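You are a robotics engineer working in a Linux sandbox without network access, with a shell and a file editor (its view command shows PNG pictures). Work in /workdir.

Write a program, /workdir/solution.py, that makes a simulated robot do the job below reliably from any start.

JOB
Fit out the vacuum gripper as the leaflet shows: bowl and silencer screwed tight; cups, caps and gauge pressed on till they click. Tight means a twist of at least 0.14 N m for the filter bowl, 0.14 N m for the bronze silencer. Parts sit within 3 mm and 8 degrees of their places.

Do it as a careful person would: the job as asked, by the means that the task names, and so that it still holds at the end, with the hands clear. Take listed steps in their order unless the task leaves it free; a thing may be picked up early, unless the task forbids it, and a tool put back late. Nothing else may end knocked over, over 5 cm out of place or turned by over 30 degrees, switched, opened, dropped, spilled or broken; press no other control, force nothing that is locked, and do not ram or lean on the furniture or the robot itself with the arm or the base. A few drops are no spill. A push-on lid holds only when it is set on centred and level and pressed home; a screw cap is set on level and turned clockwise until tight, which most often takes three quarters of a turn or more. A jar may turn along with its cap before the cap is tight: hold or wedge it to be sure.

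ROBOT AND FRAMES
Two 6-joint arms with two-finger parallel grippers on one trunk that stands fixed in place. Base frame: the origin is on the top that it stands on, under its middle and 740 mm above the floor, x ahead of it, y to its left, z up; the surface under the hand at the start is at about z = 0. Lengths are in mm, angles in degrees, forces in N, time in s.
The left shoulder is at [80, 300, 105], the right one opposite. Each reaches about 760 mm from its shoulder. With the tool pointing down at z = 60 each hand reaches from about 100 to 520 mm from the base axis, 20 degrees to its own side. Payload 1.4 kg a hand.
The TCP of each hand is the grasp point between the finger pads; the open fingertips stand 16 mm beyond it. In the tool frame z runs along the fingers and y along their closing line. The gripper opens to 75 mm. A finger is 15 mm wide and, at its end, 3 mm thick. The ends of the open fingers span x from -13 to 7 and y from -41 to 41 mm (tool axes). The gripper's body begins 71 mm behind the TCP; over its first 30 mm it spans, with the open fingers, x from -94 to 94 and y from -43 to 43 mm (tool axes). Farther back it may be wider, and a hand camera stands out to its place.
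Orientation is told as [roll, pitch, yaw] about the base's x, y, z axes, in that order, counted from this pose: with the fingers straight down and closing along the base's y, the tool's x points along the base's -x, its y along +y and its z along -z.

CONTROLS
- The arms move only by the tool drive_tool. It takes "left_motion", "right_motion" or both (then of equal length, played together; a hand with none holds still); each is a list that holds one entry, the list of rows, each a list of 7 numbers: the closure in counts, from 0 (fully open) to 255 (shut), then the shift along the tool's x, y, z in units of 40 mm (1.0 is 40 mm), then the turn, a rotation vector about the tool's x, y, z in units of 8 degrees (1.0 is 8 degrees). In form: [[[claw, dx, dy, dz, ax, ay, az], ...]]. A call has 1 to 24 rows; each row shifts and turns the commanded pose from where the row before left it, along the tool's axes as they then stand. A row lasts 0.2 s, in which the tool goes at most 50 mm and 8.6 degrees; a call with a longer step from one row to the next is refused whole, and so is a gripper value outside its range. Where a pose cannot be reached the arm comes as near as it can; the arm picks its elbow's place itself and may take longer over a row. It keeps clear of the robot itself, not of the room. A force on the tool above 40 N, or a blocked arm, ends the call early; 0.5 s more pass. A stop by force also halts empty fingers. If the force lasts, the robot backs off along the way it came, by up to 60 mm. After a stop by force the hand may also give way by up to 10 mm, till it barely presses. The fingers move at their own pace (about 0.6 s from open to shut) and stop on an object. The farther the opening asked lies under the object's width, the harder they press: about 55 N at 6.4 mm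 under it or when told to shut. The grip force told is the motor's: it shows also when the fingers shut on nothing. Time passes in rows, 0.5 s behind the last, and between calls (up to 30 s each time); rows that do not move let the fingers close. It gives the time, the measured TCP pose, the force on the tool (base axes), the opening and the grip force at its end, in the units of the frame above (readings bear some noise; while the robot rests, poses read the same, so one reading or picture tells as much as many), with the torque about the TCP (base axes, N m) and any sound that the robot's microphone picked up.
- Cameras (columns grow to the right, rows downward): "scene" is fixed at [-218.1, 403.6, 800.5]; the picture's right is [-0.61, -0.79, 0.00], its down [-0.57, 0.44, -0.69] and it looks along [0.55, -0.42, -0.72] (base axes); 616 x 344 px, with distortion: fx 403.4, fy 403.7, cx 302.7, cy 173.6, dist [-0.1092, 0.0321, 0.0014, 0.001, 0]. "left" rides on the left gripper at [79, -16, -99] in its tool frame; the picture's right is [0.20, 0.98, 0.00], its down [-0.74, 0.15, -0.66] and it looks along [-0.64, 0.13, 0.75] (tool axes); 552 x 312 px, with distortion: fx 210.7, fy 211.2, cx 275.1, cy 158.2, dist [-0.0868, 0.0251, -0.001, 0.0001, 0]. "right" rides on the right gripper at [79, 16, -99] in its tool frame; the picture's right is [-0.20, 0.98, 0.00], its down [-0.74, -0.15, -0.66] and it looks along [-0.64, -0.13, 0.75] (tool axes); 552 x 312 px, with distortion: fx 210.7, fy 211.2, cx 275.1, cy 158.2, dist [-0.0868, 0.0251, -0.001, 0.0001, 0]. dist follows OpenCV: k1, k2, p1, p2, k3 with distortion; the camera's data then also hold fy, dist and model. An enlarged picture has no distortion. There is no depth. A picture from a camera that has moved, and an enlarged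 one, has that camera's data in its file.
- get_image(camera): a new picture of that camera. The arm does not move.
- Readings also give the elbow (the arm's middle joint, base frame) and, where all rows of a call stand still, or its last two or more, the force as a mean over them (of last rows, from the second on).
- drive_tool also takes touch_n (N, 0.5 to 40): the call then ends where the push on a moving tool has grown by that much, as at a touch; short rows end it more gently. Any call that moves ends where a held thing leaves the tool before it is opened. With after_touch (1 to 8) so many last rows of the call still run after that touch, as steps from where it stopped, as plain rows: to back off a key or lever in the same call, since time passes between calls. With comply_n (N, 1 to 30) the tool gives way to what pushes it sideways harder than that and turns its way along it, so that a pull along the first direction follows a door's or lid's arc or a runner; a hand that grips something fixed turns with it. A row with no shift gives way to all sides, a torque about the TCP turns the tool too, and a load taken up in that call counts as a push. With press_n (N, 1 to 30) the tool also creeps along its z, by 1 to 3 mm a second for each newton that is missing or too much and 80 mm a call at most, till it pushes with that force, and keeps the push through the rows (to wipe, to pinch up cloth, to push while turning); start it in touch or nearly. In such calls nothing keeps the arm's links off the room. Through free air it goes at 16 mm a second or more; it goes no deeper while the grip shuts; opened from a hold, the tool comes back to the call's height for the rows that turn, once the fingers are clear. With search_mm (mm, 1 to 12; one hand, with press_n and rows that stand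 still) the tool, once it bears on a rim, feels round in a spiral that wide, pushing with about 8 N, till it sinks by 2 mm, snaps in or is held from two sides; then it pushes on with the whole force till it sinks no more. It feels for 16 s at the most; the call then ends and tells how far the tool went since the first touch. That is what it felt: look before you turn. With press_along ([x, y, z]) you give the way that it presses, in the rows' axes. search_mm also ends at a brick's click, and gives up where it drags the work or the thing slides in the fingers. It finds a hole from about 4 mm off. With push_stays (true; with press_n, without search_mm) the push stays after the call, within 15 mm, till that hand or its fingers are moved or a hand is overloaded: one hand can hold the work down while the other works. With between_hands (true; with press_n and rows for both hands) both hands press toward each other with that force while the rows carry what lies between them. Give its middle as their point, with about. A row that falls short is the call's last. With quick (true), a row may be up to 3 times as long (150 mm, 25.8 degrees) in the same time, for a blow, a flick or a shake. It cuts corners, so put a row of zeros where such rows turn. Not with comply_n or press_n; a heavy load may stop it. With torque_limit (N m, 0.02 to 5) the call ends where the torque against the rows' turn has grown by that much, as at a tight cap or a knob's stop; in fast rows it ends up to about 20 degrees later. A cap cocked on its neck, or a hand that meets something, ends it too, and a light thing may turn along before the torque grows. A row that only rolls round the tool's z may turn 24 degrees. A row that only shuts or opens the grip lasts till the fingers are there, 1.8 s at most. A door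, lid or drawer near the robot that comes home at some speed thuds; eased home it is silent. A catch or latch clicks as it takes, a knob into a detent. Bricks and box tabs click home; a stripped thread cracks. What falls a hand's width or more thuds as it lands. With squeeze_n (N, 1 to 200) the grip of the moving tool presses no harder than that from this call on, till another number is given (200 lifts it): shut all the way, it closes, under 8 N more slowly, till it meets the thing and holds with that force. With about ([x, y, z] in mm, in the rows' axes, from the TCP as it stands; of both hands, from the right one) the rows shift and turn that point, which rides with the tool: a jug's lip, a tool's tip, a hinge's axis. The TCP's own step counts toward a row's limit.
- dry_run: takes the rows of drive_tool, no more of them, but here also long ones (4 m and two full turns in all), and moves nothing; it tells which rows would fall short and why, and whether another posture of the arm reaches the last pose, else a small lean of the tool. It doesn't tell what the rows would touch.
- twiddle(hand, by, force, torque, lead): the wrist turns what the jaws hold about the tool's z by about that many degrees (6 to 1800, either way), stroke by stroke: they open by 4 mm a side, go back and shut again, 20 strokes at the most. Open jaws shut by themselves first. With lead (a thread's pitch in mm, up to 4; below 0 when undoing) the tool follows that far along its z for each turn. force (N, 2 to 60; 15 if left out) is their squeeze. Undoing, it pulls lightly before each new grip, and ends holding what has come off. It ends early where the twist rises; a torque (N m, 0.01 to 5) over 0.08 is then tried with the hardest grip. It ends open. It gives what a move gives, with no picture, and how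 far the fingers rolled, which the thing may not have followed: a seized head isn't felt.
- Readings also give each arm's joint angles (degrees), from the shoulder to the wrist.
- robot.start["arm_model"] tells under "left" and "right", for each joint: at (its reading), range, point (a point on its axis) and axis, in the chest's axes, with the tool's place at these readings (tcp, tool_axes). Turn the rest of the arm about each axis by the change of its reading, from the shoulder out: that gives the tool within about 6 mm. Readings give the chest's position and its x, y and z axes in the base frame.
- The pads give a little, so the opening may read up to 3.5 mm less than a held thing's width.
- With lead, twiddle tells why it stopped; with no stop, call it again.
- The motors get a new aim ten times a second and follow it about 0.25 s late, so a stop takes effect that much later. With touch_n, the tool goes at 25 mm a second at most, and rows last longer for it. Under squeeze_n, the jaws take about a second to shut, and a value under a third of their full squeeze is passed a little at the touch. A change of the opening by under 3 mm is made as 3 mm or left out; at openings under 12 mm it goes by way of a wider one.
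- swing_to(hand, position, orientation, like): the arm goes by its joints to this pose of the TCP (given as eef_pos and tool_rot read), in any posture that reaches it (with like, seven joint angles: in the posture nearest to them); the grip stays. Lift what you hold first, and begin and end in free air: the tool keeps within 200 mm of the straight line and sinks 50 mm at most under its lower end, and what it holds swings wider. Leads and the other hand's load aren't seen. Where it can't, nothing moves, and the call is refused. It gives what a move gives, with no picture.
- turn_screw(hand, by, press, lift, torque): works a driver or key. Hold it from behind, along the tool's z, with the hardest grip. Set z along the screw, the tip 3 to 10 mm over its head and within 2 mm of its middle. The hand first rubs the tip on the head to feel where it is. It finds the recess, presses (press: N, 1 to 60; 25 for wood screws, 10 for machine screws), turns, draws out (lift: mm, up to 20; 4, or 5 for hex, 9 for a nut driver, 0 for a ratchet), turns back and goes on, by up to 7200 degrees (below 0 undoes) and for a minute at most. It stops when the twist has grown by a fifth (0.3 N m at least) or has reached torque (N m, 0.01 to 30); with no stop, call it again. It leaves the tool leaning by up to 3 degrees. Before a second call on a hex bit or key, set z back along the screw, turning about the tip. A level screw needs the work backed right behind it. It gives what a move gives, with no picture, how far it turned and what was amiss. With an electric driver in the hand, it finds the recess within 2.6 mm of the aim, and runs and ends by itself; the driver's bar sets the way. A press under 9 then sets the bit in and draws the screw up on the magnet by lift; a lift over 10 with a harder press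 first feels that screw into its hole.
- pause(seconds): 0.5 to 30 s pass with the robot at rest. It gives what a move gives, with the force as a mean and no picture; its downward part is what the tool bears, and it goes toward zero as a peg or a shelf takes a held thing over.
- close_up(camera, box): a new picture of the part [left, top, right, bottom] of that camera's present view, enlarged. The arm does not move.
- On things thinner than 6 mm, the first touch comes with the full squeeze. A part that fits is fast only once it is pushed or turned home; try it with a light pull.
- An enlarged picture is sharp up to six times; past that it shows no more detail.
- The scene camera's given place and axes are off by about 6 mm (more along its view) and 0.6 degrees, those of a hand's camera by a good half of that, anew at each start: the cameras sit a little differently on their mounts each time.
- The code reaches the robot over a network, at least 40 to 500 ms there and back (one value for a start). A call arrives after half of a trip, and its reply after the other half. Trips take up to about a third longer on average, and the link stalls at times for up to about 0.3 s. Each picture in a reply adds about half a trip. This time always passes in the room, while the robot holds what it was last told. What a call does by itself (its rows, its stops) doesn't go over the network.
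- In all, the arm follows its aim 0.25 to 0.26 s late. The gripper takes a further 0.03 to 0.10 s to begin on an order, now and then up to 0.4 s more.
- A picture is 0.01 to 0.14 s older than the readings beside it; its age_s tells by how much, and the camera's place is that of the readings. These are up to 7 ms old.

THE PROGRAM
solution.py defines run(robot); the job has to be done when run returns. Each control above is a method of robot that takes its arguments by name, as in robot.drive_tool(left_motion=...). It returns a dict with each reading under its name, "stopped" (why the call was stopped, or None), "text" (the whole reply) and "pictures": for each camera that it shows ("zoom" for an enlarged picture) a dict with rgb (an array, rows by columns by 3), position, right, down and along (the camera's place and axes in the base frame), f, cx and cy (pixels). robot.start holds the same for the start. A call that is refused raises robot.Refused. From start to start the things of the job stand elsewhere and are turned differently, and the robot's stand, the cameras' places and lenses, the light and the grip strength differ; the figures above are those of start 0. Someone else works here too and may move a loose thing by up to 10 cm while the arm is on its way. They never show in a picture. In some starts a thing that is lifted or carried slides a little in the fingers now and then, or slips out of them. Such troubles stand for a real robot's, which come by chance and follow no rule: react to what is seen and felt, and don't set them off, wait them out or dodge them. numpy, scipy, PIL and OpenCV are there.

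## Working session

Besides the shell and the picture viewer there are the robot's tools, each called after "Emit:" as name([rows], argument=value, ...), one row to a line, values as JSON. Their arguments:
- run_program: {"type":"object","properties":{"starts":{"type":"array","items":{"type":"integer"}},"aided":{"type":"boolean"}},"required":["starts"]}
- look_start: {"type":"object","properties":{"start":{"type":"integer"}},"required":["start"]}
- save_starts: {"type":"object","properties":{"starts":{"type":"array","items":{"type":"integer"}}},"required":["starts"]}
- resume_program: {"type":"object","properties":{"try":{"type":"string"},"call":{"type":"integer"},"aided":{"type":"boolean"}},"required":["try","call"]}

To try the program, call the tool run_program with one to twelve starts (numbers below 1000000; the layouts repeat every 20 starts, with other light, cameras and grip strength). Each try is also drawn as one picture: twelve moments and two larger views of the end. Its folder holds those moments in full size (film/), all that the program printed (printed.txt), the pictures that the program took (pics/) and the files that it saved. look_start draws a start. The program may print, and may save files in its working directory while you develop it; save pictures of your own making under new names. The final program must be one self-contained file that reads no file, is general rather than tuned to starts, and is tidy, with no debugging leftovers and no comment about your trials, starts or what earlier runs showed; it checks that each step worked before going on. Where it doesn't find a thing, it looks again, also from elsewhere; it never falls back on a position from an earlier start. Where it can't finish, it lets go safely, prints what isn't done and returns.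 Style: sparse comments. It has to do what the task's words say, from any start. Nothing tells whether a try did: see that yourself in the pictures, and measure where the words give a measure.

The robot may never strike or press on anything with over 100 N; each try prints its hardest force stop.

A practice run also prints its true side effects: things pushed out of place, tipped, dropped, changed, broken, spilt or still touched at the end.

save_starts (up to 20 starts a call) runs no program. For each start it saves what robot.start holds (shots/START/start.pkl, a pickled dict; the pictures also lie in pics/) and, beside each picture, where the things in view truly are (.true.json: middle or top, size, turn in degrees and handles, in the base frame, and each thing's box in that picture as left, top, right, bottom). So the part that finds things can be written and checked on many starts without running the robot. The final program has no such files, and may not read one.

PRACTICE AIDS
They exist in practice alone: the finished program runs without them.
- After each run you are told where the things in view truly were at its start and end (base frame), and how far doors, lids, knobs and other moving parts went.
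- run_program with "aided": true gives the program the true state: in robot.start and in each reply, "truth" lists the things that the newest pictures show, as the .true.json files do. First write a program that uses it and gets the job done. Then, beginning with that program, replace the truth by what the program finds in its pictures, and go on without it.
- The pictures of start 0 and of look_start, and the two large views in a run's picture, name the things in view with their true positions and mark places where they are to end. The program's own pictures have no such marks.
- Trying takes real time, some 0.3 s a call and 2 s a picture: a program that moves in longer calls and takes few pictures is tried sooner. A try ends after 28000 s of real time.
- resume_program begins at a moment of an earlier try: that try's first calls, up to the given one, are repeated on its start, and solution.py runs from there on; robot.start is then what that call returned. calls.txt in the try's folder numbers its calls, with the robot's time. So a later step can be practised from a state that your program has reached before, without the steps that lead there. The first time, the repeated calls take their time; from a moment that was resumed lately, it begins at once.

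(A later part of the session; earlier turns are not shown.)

```bash
cd /workdir && ls -la . src dev && wc -l src/* && cat mk.sh && cat src/a_geom.py src/b_shapes.py
```

```text
.:
total 104
drwxr-xr-x  9 agent agent  4096 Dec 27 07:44 .
drwxr-xr-x 22 root  root   4096 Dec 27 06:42 ..
drwxr-xr-x  2 agent agent  4096 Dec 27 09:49 __pycache__
drwxr-xr-x  2 agent agent  4096 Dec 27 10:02 dev
-rwxr-xr-x  1 agent agent   129 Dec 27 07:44 mk.sh
drwxr-xr-x  2 agent agent  4096 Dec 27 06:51 pics
drwxr-xr-x 32 agent agent  4096 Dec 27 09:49 runs
drwxr-xr-x 22 agent agent  4096 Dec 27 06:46 shots
-rw-r--r--  1 agent agent 64488 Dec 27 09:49 solution.py
drwxr-xr-x  2 agent agent  4096 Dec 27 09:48 src
drwxr-xr-x  3 agent agent  4096 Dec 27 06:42 start0

dev:
total 188
drwxr-xr-x 2 agent agent 4096 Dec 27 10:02 .
drwxr-xr-x 9 agent agent 4096 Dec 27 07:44 ..
-rw-r--r-- 1 agent agent  321 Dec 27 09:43 base.py
-rw-r--r-- 1 agent agent 1696 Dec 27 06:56 base0.py
-rw-r--r-- 1 agent agent  956 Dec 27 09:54 cmp.py
-rw-r--r-- 1 agent agent 3232 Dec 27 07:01 fit0.py
-rw-r--r-- 1 agent agent  749 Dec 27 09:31 h8.py
-rw-r--r-- 1 agent agent 3768 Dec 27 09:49 head.py
-rw-r--r-- 1 agent agent 1254 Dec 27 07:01 init.pkl
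-rw-r--r-- 1 agent agent 1194 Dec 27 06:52 kin0.py
-rw-r--r-- 1 agent agent  961 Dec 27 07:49 l.py
-rw-r--r-- 1 agent agent  856 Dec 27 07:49 l2.py
-rw-r--r-- 1 agent agent  434 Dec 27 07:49 m.py
-rw-r--r-- 1 agent agent 3366 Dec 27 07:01 t1.py
-rw-r--r-- 1 agent agent 3658 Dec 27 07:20 t10.py
-rw-r--r-- 1 agent agent  813 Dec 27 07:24 t11.py
-rw-r--r-- 1 agent agent 2047 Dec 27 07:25 t12.py
-rw-r--r-- 1 agent agent  427 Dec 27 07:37 t13.py
-rw-r--r-- 1 agent agent 5107 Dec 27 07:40 t14.py
-rw-r--r-- 1 agent agent  430 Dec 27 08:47 t15.py
-rw-r--r-- 1 agent agent  246 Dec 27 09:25 t16.py
-rw-r--r-- 1 agent agent  198 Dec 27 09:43 t17.py
-rw-r--r-- 1 agent agent 1032 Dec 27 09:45 t18.py
-rw-r--r-- 1 agent agent  606 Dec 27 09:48 t19.py
-rw-r--r-- 1 agent agent 1818 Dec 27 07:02 t2.py
-rw-r--r-- 1 agent agent 1123 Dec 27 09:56 t20.py
-rw-r--r-- 1 agent agent 1202 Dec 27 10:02 t21.py
-rw-r--r-- 1 agent agent 2728 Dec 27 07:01 t3.py
-rw-r--r-- 1 agent agent  511 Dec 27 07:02 t4.py
-rw-r--r-- 1 agent agent 1026 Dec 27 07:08 t5.py
-rw-r--r-- 1 agent agent 2810 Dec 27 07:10 t6.py
-rw-r--r-- 1 agent agent  625 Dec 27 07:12 t7.py
-rw-r--r-- 1 agent agent 2158 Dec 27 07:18 t8.py
-rw-r--r-- 1 agent agent 1302 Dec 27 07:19 t9.py
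-rw-r--r-- 1 agent agent 2197 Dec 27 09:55 util.py
-rw-r--r-- 1 agent agent 2904 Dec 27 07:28 x1.py
-rw-r--r-- 1 agent agent  903 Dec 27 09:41 x10.py
-rw-r--r-- 1 agent agent  431 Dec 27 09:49 x11.py
-rw-r--r-- 1 agent agent 1381 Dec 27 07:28 x2.py
-rw-r--r-- 1 agent agent  595 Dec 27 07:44 x3.py
-rw-r--r-- 1 agent agent  723 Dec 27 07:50 x4.py
-rw-r--r-- 1 agent agent 1519 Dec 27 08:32 x5.py
-rw-r--r-- 1 agent agent  903 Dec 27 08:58 x6.py
-rw-r--r-- 1 agent agent  564 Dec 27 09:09 x7.py
-rw-r--r-- 1 agent agent 1619 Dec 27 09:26 x8.py
-rw-r--r-- 1 agent agent 1807 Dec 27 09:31 x9.py

src:
total 88
drwxr-xr-x 2 agent agent  4096 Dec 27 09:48 .
drwxr-xr-x 9 agent agent  4096 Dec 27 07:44 ..
-rw-r--r-- 1 agent agent  1752 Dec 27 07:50 a_geom.py
-rw-r--r-- 1 agent agent  9228 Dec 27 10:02 b_shapes.py
-rw-r--r-- 1 agent agent  9764 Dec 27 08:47 c_vision.py
-rw-r--r-- 1 agent agent  7966 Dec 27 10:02 c_zfind.py
-rw-r--r-- 1 agent agent 15625 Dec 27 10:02 d_arm.py
-rw-r--r-- 1 agent agent 28646 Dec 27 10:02 e_job.py
   78 src/a_geom.py
  165 src/b_shapes.py
  203 src/c_vision.py
  141 src/c_zfind.py
  315 src/d_arm.py
  595 src/e_job.py
 1497 total
#!/bin/bash
cd /workdir; cat src/[a-z]_*.py dev/head.py dev/$1.py > solution.py; python3 -m py_compile solution.py && echo built
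import cv2
import numpy as np
from numpy.linalg import inv, norm
from scipy.spatial.transform import Rotation as Rot

X, Y, Z = np.eye(3)


# ---------------------------------------------------------------- geometry

def pose(p=(0, 0, 0), R=None):
    T = np.eye(4)
    T[:3, 3] = p
    if R is not None:
        T[:3, :3] = R
    return T


def spin(degrees):
    return Rot.from_rotvec(degrees, degrees=True).as_matrix()


def spin_of(R):
    return Rot.from_matrix(R).as_rotvec(degrees=True)


def twist(v):
    return pose(v[:3], spin(v[3:]))


def twist_of(T):
    return np.r_[T[:3, 3], spin_of(T[:3, :3])]


def move(T, P):
    return P @ T[:3, :3].T + T[:3, 3]


def shifted(T, d):
    return pose(d) @ T


def unit(v):
    return v / (norm(v, axis=-1, keepdims=True) + 1e-12)


def angle(a, b):
    return np.degrees(np.arctan2(norm(np.cross(a, b)), a @ b))


def turn_onto(a, b):
    return spin(unit(np.cross(a, b)) * angle(a, b))


def blend(A, B, s):
    R = A[:3, :3] @ spin(s * spin_of(A[:3, :3].T @ B[:3, :3]))
    return pose(A[:3, 3] + s * (B[:3, 3] - A[:3, 3]), R)


def tool_axes(roll, pitch, yaw):
    return Rot.from_euler('xyz', [roll, pitch, yaw], degrees=True).as_matrix() @ np.diag([-1., 1, -1])


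def segment(a, b, step=2.):
    a, b = np.asarray(a, float), np.asarray(b, float)
    n = max(2, int(norm(b - a) / step))
    return a + (np.arange(n)[:, None] + .5) / n * (b - a), np.tile(unit(b - a), (n, 1))


def circle(r, z, step=1.5):
    t = np.linspace(0, 2 * np.pi, int(np.clip(2 * np.pi * r / step, 10, 80)), endpoint=False)
    return np.c_[r * np.cos(t), r * np.sin(t), 0 * t + z], np.c_[-np.sin(t), np.cos(t), 0 * t]


def join(edges):
    return np.vstack([e[0] for e in edges]), np.vstack([e[1] for e in edges])


# ---------------------------------------------------------------- shapes

class Solid:
    """Body of revolution about z, given by its outline of (radius, height); it is clear above `opaque`."""

    def __init__(self, outline, faint=(), step=.8, opaque=999):
        self.outline, self.step = np.array(outline, float), step
        o = self.outline
        self.radius, self.height = o.max(0)
        self.centre = Z * self.height / 2
        self.bound = np.hypot(self.radius, self.height / 2)
        self.rims = [circle(r, z, step) for i, (r, z) in enumerate(o) if r > 0 and i not in faint]
        section = np.zeros((int(self.height * 20) + 21, int(self.radius * 20) + 31), np.uint8)
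        corners = np.where(o[:, :1] > 0, o, o - [.5, 0]) * 20 + 10
        cv2.fillPoly(section, [np.round(corners).astype(np.int32)], 1)
        section[int(opaque * 20) + 10:] = 0
        self.section = cv2.erode(section, np.ones((3, 3), np.uint8)) > 0

    def edges(self, eye):
        edges = list(self.rims)
        reach, side = np.hypot(eye[0], eye[1]), np.arctan2(eye[1], eye[0])
        for (r0, z0), (r1, z1) in zip(self.outline, self.outline[1:]):
            if z1 - z0 > 2.2:
                cos = (r0 - (r1 - r0) / (z1 - z0) * (z0 - eye[2])) / reach
                for t in side + np.array([-1, 1]) * np.arccos(cos) if abs(cos) < 1 else ():
                    e = np.array([np.cos(t), np.sin(t), 0])
                    edges.append(segment(r0 * e + z0 * Z, r1 * e + z1 * Z, self.step))
        return join(edges)

    def blocks(self, P, ray):
        t = ((self.centre - P) * ray).sum(1)
        low, high = np.maximum(t - self.bound, .4), np.maximum(t + self.bound, .4)
        steps = low[:, None] + (high - low)[:, None] * np.linspace(0, 1, 32) ** 2
        P = P[:, None] + ray[:, None] * steps[..., None]
        rows, cols = self.section.shape
        r = (np.hypot(P[..., 0], P[..., 1]) * 20 + 10).astype(int).clip(0, cols - 1)
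        return self.section[(P[..., 2] * 20 + 10).astype(int).clip(0, rows - 1), r].any(1)

    def distance(self, P):
        d = np.stack([np.hypot(P[..., 0], P[..., 1]) - self.radius,
                      abs(P[..., 2] - self.height / 2) - self.height / 2], -1)
        return norm(np.maximum(d, 0), axis=-1) + np.minimum(d.max(-1), 0)


class Nut(Solid):
    def __init__(self, r, height):
        super().__init__([(0, 0), (.86 * r, 0), (.86 * r, height), (0, height)])
        v = [r * np.array([np.cos(t), np.sin(t), 0]) for t in np.radians(np.arange(0, 361, 60))]
        self.lines = join([segment(a + z * Z, b + z * Z) for a, b in zip(v, v[1:]) for z in (0, height)])

    def edges(self, eye):
        return self.lines


class Box:
    def __init__(self, low, high):
        low, high = np.array(low, float), np.array(high, float)
        self.centre, self.half = (low + high) / 2, (high - low) / 2
        self.bound = norm(self.half)
        signs = np.array([(a, b, c) for a in (-1, 1) for b in (-1, 1) for c in (-1, 1)])
        self.corners = self.centre + signs * self.half
        self.lines = join([segment(self.corners[i], self.corners[j], 3.) for i in range(8) for j in range(i)
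                           if abs(signs[i] - signs[j]).sum() == 2])

    def edges(self, eye):
        return self.lines

    def blocks(self, P, ray):
        a, b = ((self.centre + side * (self.half - .02) - P) / (ray + 1e-9) for side in (-1, 1))
        return np.maximum(np.minimum(a, b).max(1), .4) < np.maximum(a, b).min(1)

    def distance(self, P):
        d = abs(P - self.centre) - self.half
        return norm(np.maximum(d, 0), axis=-1) + np.minimum(d.max(-1), 0)


def post(r, foot, top, chamfer):
    return Solid([(0, foot), (r, foot), (r, top - chamfer), (r - chamfer, top), (0, top)], step=1.5)


# The manifold's frame: origin on its top between the nipples, y toward the filter.
DECK = 46.
NIPPLES = [(29, 0), (-29, 0)]
STEMS = [(29, 55), (29, -55), (-29, 55), (-29, -55)]
FILTER, PORT, FITTING = (0, 118), (28, -115), (-30, -115)
PLATE = Box((-55, -145, -30), (55, 150, 0))
MANIFOLD = [(PLATE, pose())] + [(shape, pose((*xy, 0))) for shape, places in [
    (Nut(9.35, 4.1), STEMS), (post(4.95, 4.1, 41.15, 1.5), STEMS),
    (Nut(8.85, 2.7), NIPPLES), (post(3.9, 2.7, 15., 1.2), NIPPLES),
    (Solid([(0, 0), (15, 0), (15, 10.15), (0, 10.15)], step=1.5), [FILTER]), (post(4.85, 10.15, 24.1, 1.45), [FILTER]),
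    (Solid([(6, 0), (11.25, 0), (11.25, 9.2), (10.4, 10), (6, 10)], faint=[0], step=1.5), [PORT]),
    (Solid([(4.1, 0), (7.6, 0), (7.6, 8), (7.35, 10.6), (4.1, 10.6)], faint=[0], step=1.5), [FITTING])] for xy in places]
FEET = [(Box((-55, -145, -DECK), (55, 150, -30)), pose())] + [(Box((-76, y - 13, -DECK), (76, y + 13, 4 - DECK)), pose()) for y in (-86, 91)]


def finger_outline(width):
    """Edges of the two fingers as their own camera sees them, in the tool frame."""
    lines = [((-5.3, 0, 15), (-40.7, 1.9, -24)), ((6.7, .3, 16), (6.7, 2, 16)),
             ((7, 3.5, 12), (7, 7.1, -8)), ((7, 8.8, -14), (7, 17.2, -34))]
    return join([segment(*(np.array(line) + Y * width / 2) * [1, side, 1], .3 if line[0][2] == 16 else 1.5)
                 for side in (-1, 1) for line in lines])


FINGER = [np.array([(-5.3, 0, 16), (6.7, 0, 16), (6.7, 2.5, 16), (7, 8, -12), (7, 1, -12), (-30, 1, -12)]),
          np.array([(7, 8, -12), (7, 1, -12), (-30, 1, -12), (7, 23, -45), (7, 2, -45), (-58, 2, -45)])]
PALM = np.array([(x, y, z) for x, z in [(-80, -58), (8, -58), (8, -72)] for y in (-46, 46)])
STAND = Box((-50, -22, 0), (50, 22, 34))
LEAFLET, LEAFLET_LEAN = Box((0, -210, 0), (110, 210, 306)), pose(R=spin(Y * 30))


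def tube(bore, r, height):
    c = .72
    return Solid([(bore, c), (bore + c, 0), (r - c, 0), (r, c), (r, height - c), (r - c, height), (bore + c, height),
                  (bore, height - c), (bore, c)], faint=[0, 1, 2, 5, 6, 8])


class Kind:
    """A kind of part.

    `tints` lists its colours by the height up to which they reach, `rests` the tilts at which it can lie.
    Its foot meets the manifold at the height `entry` and is home at `seat`; the fingertips reach `grip` below its top.
    """

    def __init__(self, name, shape, tints, rests, places, entry, seat, grip, squeeze, push=0, lead=0, clear=0):
        self.name, self.shape, self.tints, self.rests = name, shape, tints, rests
        self.places, self.entry, self.seat = places, entry, seat
        self.grip, self.squeeze, self.push, self.lead = grip, squeeze, push, lead
        self.clear = clear or entry
        self.stands = (0, -10, 10) if shape.outline[1, 0] > 5 else ()
        self.width = 2 * shape.radius
        self.opening = min(75, self.width + 20)
        t = np.arange(8) * np.pi / 4
        self.points = np.array([(r * np.cos(a), r * np.sin(a), z) for a in t
                                for r, z in shape.outline[shape.outline[:, 0] > 3]])

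    def resting(self, tilt):
        """The pose at this tilt on a level surface, with the middle over the origin and the top toward x."""
        T = pose(R=spin(Y * tilt)) @ pose(-self.shape.centre)
        return shifted(T, -Z * move(T, self.points)[:, 2].min())

    def hold(self, lean):
        """The part's pose in a tool that leans from its axis about the closing line."""
        R = tool_axes(0, -lean, 0).T
        depth = self.grip / 2 if abs(lean) < 30 else min(self.grip / 2, self.shape.radius - 4.5)
        height = self.grip / 2 if abs(lean) > 120 else self.shape.height - self.grip / 2
        return pose((0, 0, 16 - depth) - R @ Z * height, R)


CAP = Kind('cap', Solid([(3.9, 0), (7.9, 0), (7.9, 15.95), (6.5, 18.05), (0, 18.05)]),
           {'red': 99}, (0, 90, 180), NIPPLES, 15, 4.5, 11, 40, push=22)
ELEMENT = Kind('filter element', tube(5.45, 11.97, 26), {'light': 99}, (0, 90), [FILTER], 24.1, 10.15, 14, 30)
BOWL = Kind('filter bowl', Solid([(16.3, 0), (20.7, 0), (20.7, 11.5), (19.55, 11.5), (19.55, 41.1), (17, 44.1), (0, 44.1),
                                  (0, 40.2), (16.3, 40.2)], faint=[0, 2], opaque=11.5),
            {'dark': 11.5, 'glass': 99}, (0, 90, 180), [FILTER], 10, 0, 20, 30, lead=2, clear=36.2)
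CARTRIDGE = Kind('cartridge', Solid([(0, 0), (4.5, 0), (5.7, 1.5), (5.7, 28), (8.5, 28), (8.5, 42.3), (7.8, 43), (3, 43), (0, 43)],
                                    faint=[2, 3]), {'warm': 99}, (0, 84, 180), [PORT], 10, -18, 13, 30)
SILENCER = Kind('silencer', Solid([(11.7, 0), (15.7, 0), (15.7, 11.2), (15.4, 11.2), (15.4, 42), (12.9, 45), (0, 45)], faint=[2]),
                {'dark': 11.5, 'warm': 99}, (0, 90, 180), [PORT], 10, 0, 20, 30, lead=2, clear=25)
GAUGE = Kind('gauge', Solid([(0, 0), (4, 0), (4, 13), (7, 13), (7, 19), (19.9, 19), (19.9, 34), (18.05, 34), (0, 34)], faint=[2, 3, 4]),
             {'dark': 33, 'white': 99}, (0, 50, 90, 180), [FITTING], 10.6, -1.5, 14, 40, push=25)
SLEEVE = Kind('sleeve', tube(5.45, 9.47, 25.5), {'dark': 99}, (0, 90), STEMS, 41.15, 4.1, 14, 30)
CUP = Kind('cup', Solid([(0, 0), (9.45, 0), (9.45, 12), (15.45, 16.1), (10, 20.3), (15.45, 24.65), (10, 28.5), (17.72, 36.15),
                         (2.9, 29.15), (0, 29.15)], faint=[2, 4, 6]), {'green': 99}, (0, 83, 180), STEMS, 41.15, 29.8, 23, 12, push=22)
KINDS = [CAP, ELEMENT, BOWL, CARTRIDGE, SILENCER, GAUGE, SLEEVE, CUP]
```

```bash
cd /workdir && cat src/d_arm.py
```

```text
# ---------------------------------------------------------------- arms

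ROW_UNITS = np.array([40, 40, 40, 8, 8, 8])


class Trouble(Exception):
    pass


def hand_points(width):
    """Points on the outside of fingers, gripper body, wrist and camera, in the tool frame."""
    points = []
    for z, back, thick in [(16, -6, 3), (8, -12, 4.5), (0, -19, 6), (-11, -30, 8), (-22, -41, 13),
                           (-33, -54, 18), (-42, -75, 24), (-50, -97, 31), (-65, -97, 31)]:
        points += [(x, side * (width / 2 + t), z) for x in np.linspace(back, 7, 2 + int((7 - back) / 14))
                   for t in (0, thick) for side in (-1, 1)]
    points += [(x, y, z) for x in (-95, -60, -25, 10) for y in (-48, -16, 16, 48) for z in (-60, -90)]
    points += [(-44 + 33 * np.cos(t), 33 * np.sin(t), z) for t in np.arange(6) * np.pi / 3 for z in (-130, -180, -230)]
    points += [(x, y, z) for x, z in [(30, -112), (55, -108), (70, -104), (87, -89), (101, -106), (84, -122)]
               for y in (-30, 0, 30)]
    return np.array(points, float)


def clearance(tools, points, things):
    """Least distance of the points, carried by each tool pose, from the table and the things."""
    P = points @ tools[:, :3, :3].transpose(0, 2, 1) + tools[:, None, :3, 3]
    least = (P[..., 2] + 4 * (points[:, 2] > -25)).min(1)
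    for shape, T in things:
        near = norm(tools[:, :3, 3] - move(T, shape.centre), axis=1) < shape.bound + 270
        if near.any():
            least[near] = np.minimum(least[near], shape.distance(move(inv(T), P[near])).min(1))
    return least


class Chain:
    """Kinematics of one arm, for many postures at once."""

    def __init__(self, model, chest):
        used = [0, 1, 3, 4, 5, 6]
        self.rest, self.limits = np.array(model['at'])[used], np.array(model['range'])[used]
        self.points, self.axes = np.array(model['point'])[used] + chest, unit(np.array(model['axis'])[used])
        self.tool = pose(np.array(model['tcp']) + chest, Rot.from_matrix(np.array(model['tool_axes']).T).as_matrix())
        self.base = self.points[0] * [1, 1, 0]

    def forward(self, q):
        q = np.atleast_2d(q)
        T = np.tile(np.eye(4), (len(q), 1, 1))
        points, axes = [], []
        for point, axis, turn in zip(self.points, self.axes, (q - self.rest).T):
            points.append(T[:, :3, :3] @ point + T[:, :3, 3])
            axes.append(T[:, :3, :3] @ axis)
            step = np.tile(np.eye(4), (len(q), 1, 1))
            step[:, :3, :3] = spin(turn[:, None] * axis)
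            step[:, :3, 3] = point - step[:, :3, :3] @ point
            T = T @ step
        T = T @ self.tool
        axes, points = np.stack(axes, 1), np.stack(points, 1)
        return T, np.concatenate([np.cross(axes, T[:, None, :3, 3] - points), axes], 2).transpose(0, 2, 1)

    def inverse(self, T):
        """Postures for the tool poses, and the degrees they keep from the joints' ends."""
        T = np.reshape(T, (-1, 4, 4))
        q = np.tile(self.rest, (len(T), 1))
        wrist = T[:, :3, 3] + T[:, :3, :3] @ [-44, 0, -165] - self.base
        heading = np.degrees(np.arctan2(wrist[:, 1], wrist[:, 0]))
        q[:, 0] = heading * self.axes[0, 2]
        rest = self.forward(q)[0][:, :3, :3].transpose(0, 2, 1) @ T[:, :3, :3]
        roll = np.degrees(np.arctan2(rest[:, 1, 0] - rest[:, 0, 1], rest[:, 0, 0] + rest[:, 1, 1]))
        q[:, 5] += roll * np.sign(self.axes[5] @ self.tool[:3, 2])
        weight = np.array([1, 1, 1, 200, 200, 200])
        for _ in range(25):
            now, J = self.forward(q)
            turn = np.radians(spin_of(T[:, :3, :3] @ now[:, :3, :3].transpose(0, 2, 1)))
            error = np.c_[T[:, :3, 3] - now[:, :3, 3], turn] * weight
            if abs(error).max() < .01:
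                break
            Jt = (J * weight[:, None]).transpose(0, 2, 1)
            step = np.degrees(np.linalg.solve(Jt @ Jt.transpose(0, 2, 1) + 30 * np.eye(6), Jt @ error[..., None])[..., 0])
            q += step / np.maximum(abs(step).max(1, keepdims=True) / 20, 1)
        margin = np.minimum(q - self.limits[:, 0], self.limits[:, 1] - q).min(1)
        margin = np.minimum(margin, q[:, 2] - 2)
        return q, np.where(abs(error).max(1) < .5, margin, -90)


class Calibration:
    """What the readings get wrong, learnt from pictures.

    The state holds the manifold's place (x, y, yaw) and, for each arm, six joint offsets,
    the sag of three joints and the six errors of the camera's mount.
    """
    SLOTS = {'left': slice(3, 18), 'right': slice(18, 33)}

    def __init__(self):
        self.x = np.r_[0, 0, 0, 2 * ([0] * 6 + [.4, .9, .7] + [0] * 6)].astype(float)
        self.x[0] = 350
        self.cov = np.diag(np.r_[20, 20, 3, 2 * ([1.2, 1.2, 1.5, 2.5, 2.5, 2.5] + [.4] * 3 + [3.5] * 3 + [.25] * 3)] ** 2)

    def manifold(self, x=None):
        x = self.x if x is None else x
        return pose((x[0], x[1], DECK), spin(Z * x[2]))

    def slopes(self, misfit, x):
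        here = misfit(x)
        return here, np.array([misfit(x + e) - here for e in np.eye(len(x)) * 1e-3]).T * 1e3

    def update(self, misfit, noise):
        x = self.x
        for _ in range(2):
            here, H = self.slopes(misfit, x)
            gain = self.cov @ H.T @ inv(H @ self.cov @ H.T + noise)
            x = self.x - gain @ (here + H @ (self.x - x))
        self.x, self.cov = x, self.cov - gain @ H @ self.cov


class Arm:
    def __init__(self, robot, side, calibration):
        self.robot, self.side, self.calibration = robot, side, calibration
        self.chain = Chain(robot.start['arm_model'][side], np.array(robot.start['chest position']))
        self.opening, self.held, self.hold, self.snapped = 75., None, None, False
        self.take(robot.start)
        self.command, self.free_lag = self.read, Z * 0
        self.nominal_mount = inv(self.read) @ View(robot.start['pictures'][side]).T

    def take(self, reply):
        self.reply = reply
        self.read = pose(reply[self.side + '_eef_pos'], tool_axes(*reply[self.side + '_tool_rot']))
        self.q = self.chain.inverse(self.read)[0][0]
        self.width = reply[self.side + '_width']
        self.force, self.torque = np.array(reply[self.side + '_wrist_force']), np.array(reply[self.side + '_torque'])
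        self.snapped |= 'snap' in reply['text'] or 'click' in reply['text']
        return reply

    def holding(self):
        return self.held is not None and self.width > .45 * self.held.kind.width

    def heading(self, point):
        return np.degrees(np.arctan2(*(point - self.chain.base)[1::-1]))

    def errors(self, x):
        return (self.calibration.x if x is None else x)[Calibration.SLOTS[self.side]]

    def joint_errors(self, q, x=None):
        e = self.errors(x)
        T, J = self.chain.forward(q)
        hand = T[:, :3, :3] @ [-44, 0, -130]
        lever = -(J[:, 2] + np.cross(J[:, 3:], hand[..., None], axis=1)[:, 2]) / 300
        return e[:6] + lever * np.r_[0, e[6:9], 0, 0]

    def true_tools(self, q, x=None):
        return self.chain.forward(q + self.joint_errors(q, x))[0]

    def tool(self, x=None):
        return self.true_tools(self.q, x)[0]

    def mount(self, x=None):
        return self.nominal_mount @ twist(self.errors(x)[9:])

    def postures(self, tools):
        """Joint readings that put the true tool at these poses, and their margins."""
        true, margin = self.chain.inverse(tools)
        q = true - self.joint_errors(true - self.joint_errors(true))
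        room = np.minimum(q - self.chain.limits[:, 0], self.chain.limits[:, 1] - q).min(1)
        return q, np.where(margin > -90, room, -90)

    def look(self, zoom, point=None):
        """A picture around a point of the tool frame, with the fingers masked."""
        whole = self.robot.start['pictures'][self.side]
        size = np.array(np.shape(whole['rgb'])[1::-1])
        Q = move(inv(self.mount()), Z * 16. if point is None else point)
        half = size / 2 / zoom
        middle = np.clip(Q[:2] / max(Q[2], 1) * whole['f'] + [whole['cx'], whole['cy']], half, size - half)
        box = [int(round(v)) for v in (*(middle - half), *(middle + half))]
        view = View(self.robot.close_up(camera=self.side, box=box)['pictures']['zoom'])
        view.T = self.tool() @ self.mount()
        self.mask_hand(view, self.width)
        return view

    def mask_hand(self, view, width):
        for points in [(piece + Y * width / 2) * [1, side, 1] for piece in FINGER for side in (-1, 1)] + [PALM]:
            view.masked |= view.hull(view.pixel(move(inv(self.mount()), points)), view.f / 130)

    def rows(self, reads, start=None):
        start = self.chain.forward(self.q)[0][0] if start is None else start
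        claw = float(np.clip(255 * (1 - self.opening / 75), 0, 255))
        steps = [twist_of(inv(a) @ b) for a, b in zip([start, *reads], reads)]
        return [[claw, *map(float, step / ROW_UNITS)] for step in steps]

    def drive(self, rows, **options):
        """Plays the rows; True if all of them were done."""
        for i in range(0, len(rows), 24):
            reply = self.take(self.robot.drive_tool(**{self.side + '_motion': [rows[i:i + 24]]}, **options))
            if reply['stopped'] or 'out of reach' in reply['text']:
                self.command = self.read
                return False
            for row in rows[i:i + 24]:
                self.command = self.command @ twist(np.array(row[1:]) * ROW_UNITS)
        return True

    def lag(self):
        """How far the tool is from where it was sent; it grows with the push on it."""
        return self.read[:3, 3] - self.command[:3, 3]

    def wait(self, rows=1, **options):
        return self.drive(self.rows(self.chain.forward(np.tile(self.q, (rows, 1)))[0]), **options)

    def spread(self, opening, **options):
        self.opening = opening
        return self.wait(**options)

    def line(self, goal, step=12., turn=4., **options):
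        start, end = self.chain.forward(np.vstack([self.q, self.postures(goal)[0]]))[0]
        way = twist_of(inv(start) @ end)
        n = int(max(norm(way[:3]) / step, norm(way[3:]) / turn)) + 1
        return self.drive(self.rows([blend(start, end, (i + 1) / n) for i in range(n)] + [end]), **options)

    def settle(self, goal, within, slack, tries=4):
        """Corrects till the tool is within so many mm of the goal, sideways and in height."""
        for k in range(tries):
            error = goal[:3, 3] - self.tool()[:3, 3]
            if norm(error[:2]) < within and abs(error[2]) < slack and norm(twist_of(inv(self.tool()) @ goal)[3:]) < 1:
                break
            if not self.line(blend(self.tool(), goal, .7 if k else .9), 6., 2.):
                return False
        return True

    def foot(self, site):
        return (inv(site) @ self.tool() @ self.hold)[:3, 3]

    def steer(self, site, shift, step=5.):
        """Shifts the held part in the site's axes and brings its axis nearer to the site's."""
        T = self.tool() @ self.hold
        R = spin(.6 * spin_of(turn_onto(T[:3, 2], site[:3, 2]))) @ T[:3, :3]
        return self.line(pose(T[:3, 3] + site[:3, :3] @ shift, R) @ inv(self.hold), step)

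    def pressed(self):
        return (self.lag() - self.free_lag)[2]

    def lower(self, site, height, give):
        """Steers the held part down over the site till its foot is at the height or it snaps in.

        False if the arm gives that many mm before."""
        for _ in range(40):
            foot, pressed = self.foot(site), self.pressed()
            if foot[2] < height or self.snapped:
                return True
            step = (give - pressed) / 2 if pressed > 4 else (foot[2] - height - 6) / 2
            if pressed > give or self.force[2] > 33:
                break
            if not self.steer(site, np.r_[-.6 * foot[:2] * (pressed < 4), -np.clip(step, 2.5, 8)]):
                break
        return self.snapped

    def turn(self, site, degrees, step=7.5, **options):
        """Turns the tool about the site's axis."""
        n = int(abs(degrees) / step) + 1
        tools = np.array([site @ pose(R=spin(Z * degrees * min(i + 1, n) / n)) @ inv(site) @ self.tool() for i in range(n + 1)])
        return self.drive(self.rows(self.chain.forward(self.postures(tools)[0])[0]), **options)

    def unload(self, rise=0):
        """Takes the push off the tool by sending it to where it is."""
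        goal = shifted(self.read, Z * rise - self.free_lag)
        n = int(norm(goal[:3, 3] - self.command[:3, 3]) / 10) + 1
        self.drive(self.rows([blend(self.command, goal, (i + 1) / n) for i in range(n)] + [goal], self.command))

    def rise(self, height, step=12.):
        """Straight up, leaning the tool where the wrist would not allow that."""
        self.line(self.true_tools(self.raised(self.q, height))[0], step)

    def raised(self, q, height):
        T = shifted(self.true_tools(q)[0], Z * height)
        outward = unit((T[:3, 3] - self.chain.base) * [1, 1, 0])
        leaned = [pose(T[:3, 3], spin(np.cross(outward, Z) * lean) @ T[:3, :3]) for lean in range(0, 50, 3)]
        postures, margin = self.postures(np.array(leaned))
        return postures[np.argmax(margin > 2)] if margin.max() > 2 else q

    def path(self, corners, pace):
        """Postures along straight lines in joint space, a row's length apart and eased at both ends."""
        dense = np.vstack([np.linspace(a, b, 40) for a, b in zip(corners, corners[1:])])
        T = self.chain.forward(dense)[0]
        turns = norm(spin_of(T[:-1, :3, :3].transpose(0, 2, 1) @ T[1:, :3, :3]), axis=1)
        length = np.r_[0, np.cumsum(np.maximum(norm(np.diff(T[:, :3, 3], axis=0), axis=1) / pace, turns / 7.5) + 1e-6)]
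        n = int(length[-1]) + 3
        steps = np.minimum(1, np.minimum(np.arange(1, n + 1) / 2, np.arange(n, 0, -1) / 3))
        at = np.cumsum(steps) / steps.sum() * length[-1]
        return np.array([np.interp(at, length, joint) for joint in dense.T]).T

    def allowed(self, postures):
        some = postures[np.linspace(0, len(postures) - 1, min(24, len(postures))).round().astype(int)]
        reply = self.robot.dry_run(**{self.side + '_motion': [self.rows(self.chain.forward(some)[0])]})
        return 'would fall short' not in reply['text']

    def route(self, goal, points, things, pace=32.):
        """A way through free air to the goal posture, or None."""
        ends = clearance(self.true_tools(np.array([self.q, goal])), points, things).min()
        heights = (0, 30, 60, 100, 140)
        ups, downs = ([self.raised(q, h) if h else q for h in heights] for q in (self.q, goal))
        high = np.r_[(self.q[0] + goal[0]) / 2, 5, 75, 70, 90, (self.q[5] + goal[5]) / 2]
        ways = [[ups[i], downs[j]] for i, j in sorted(np.ndindex(5, 5), key=sum)]
        ways += [[up, high, down] for up, down in zip(ups, downs)]
        ways += [[up, np.r_[up[0], high[1:5], up[5]], np.r_[down[0], high[1:5], down[5]], down] for up, down in zip(ups, downs)]
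        for wanted in (25, 12):
            for way in ways:
                corners = [self.q, *way, goal]
                tools = self.true_tools(self.path(corners, 10.))
                from_ends = np.minimum(norm(tools[:, :3, 3] - tools[0, :3, 3], axis=1), norm(tools[:, :3, 3] - tools[-1, :3, 3], axis=1))
                if (clearance(tools, points, things) > np.minimum(wanted, min(ends, 12) - 3 + from_ends / 5)).all():
                    path = self.path(corners, pace)
                    if self.allowed(path):
                        return path
        return None

    def follow(self, path):
        return self.drive(self.rows(self.chain.forward(path)[0]))
```

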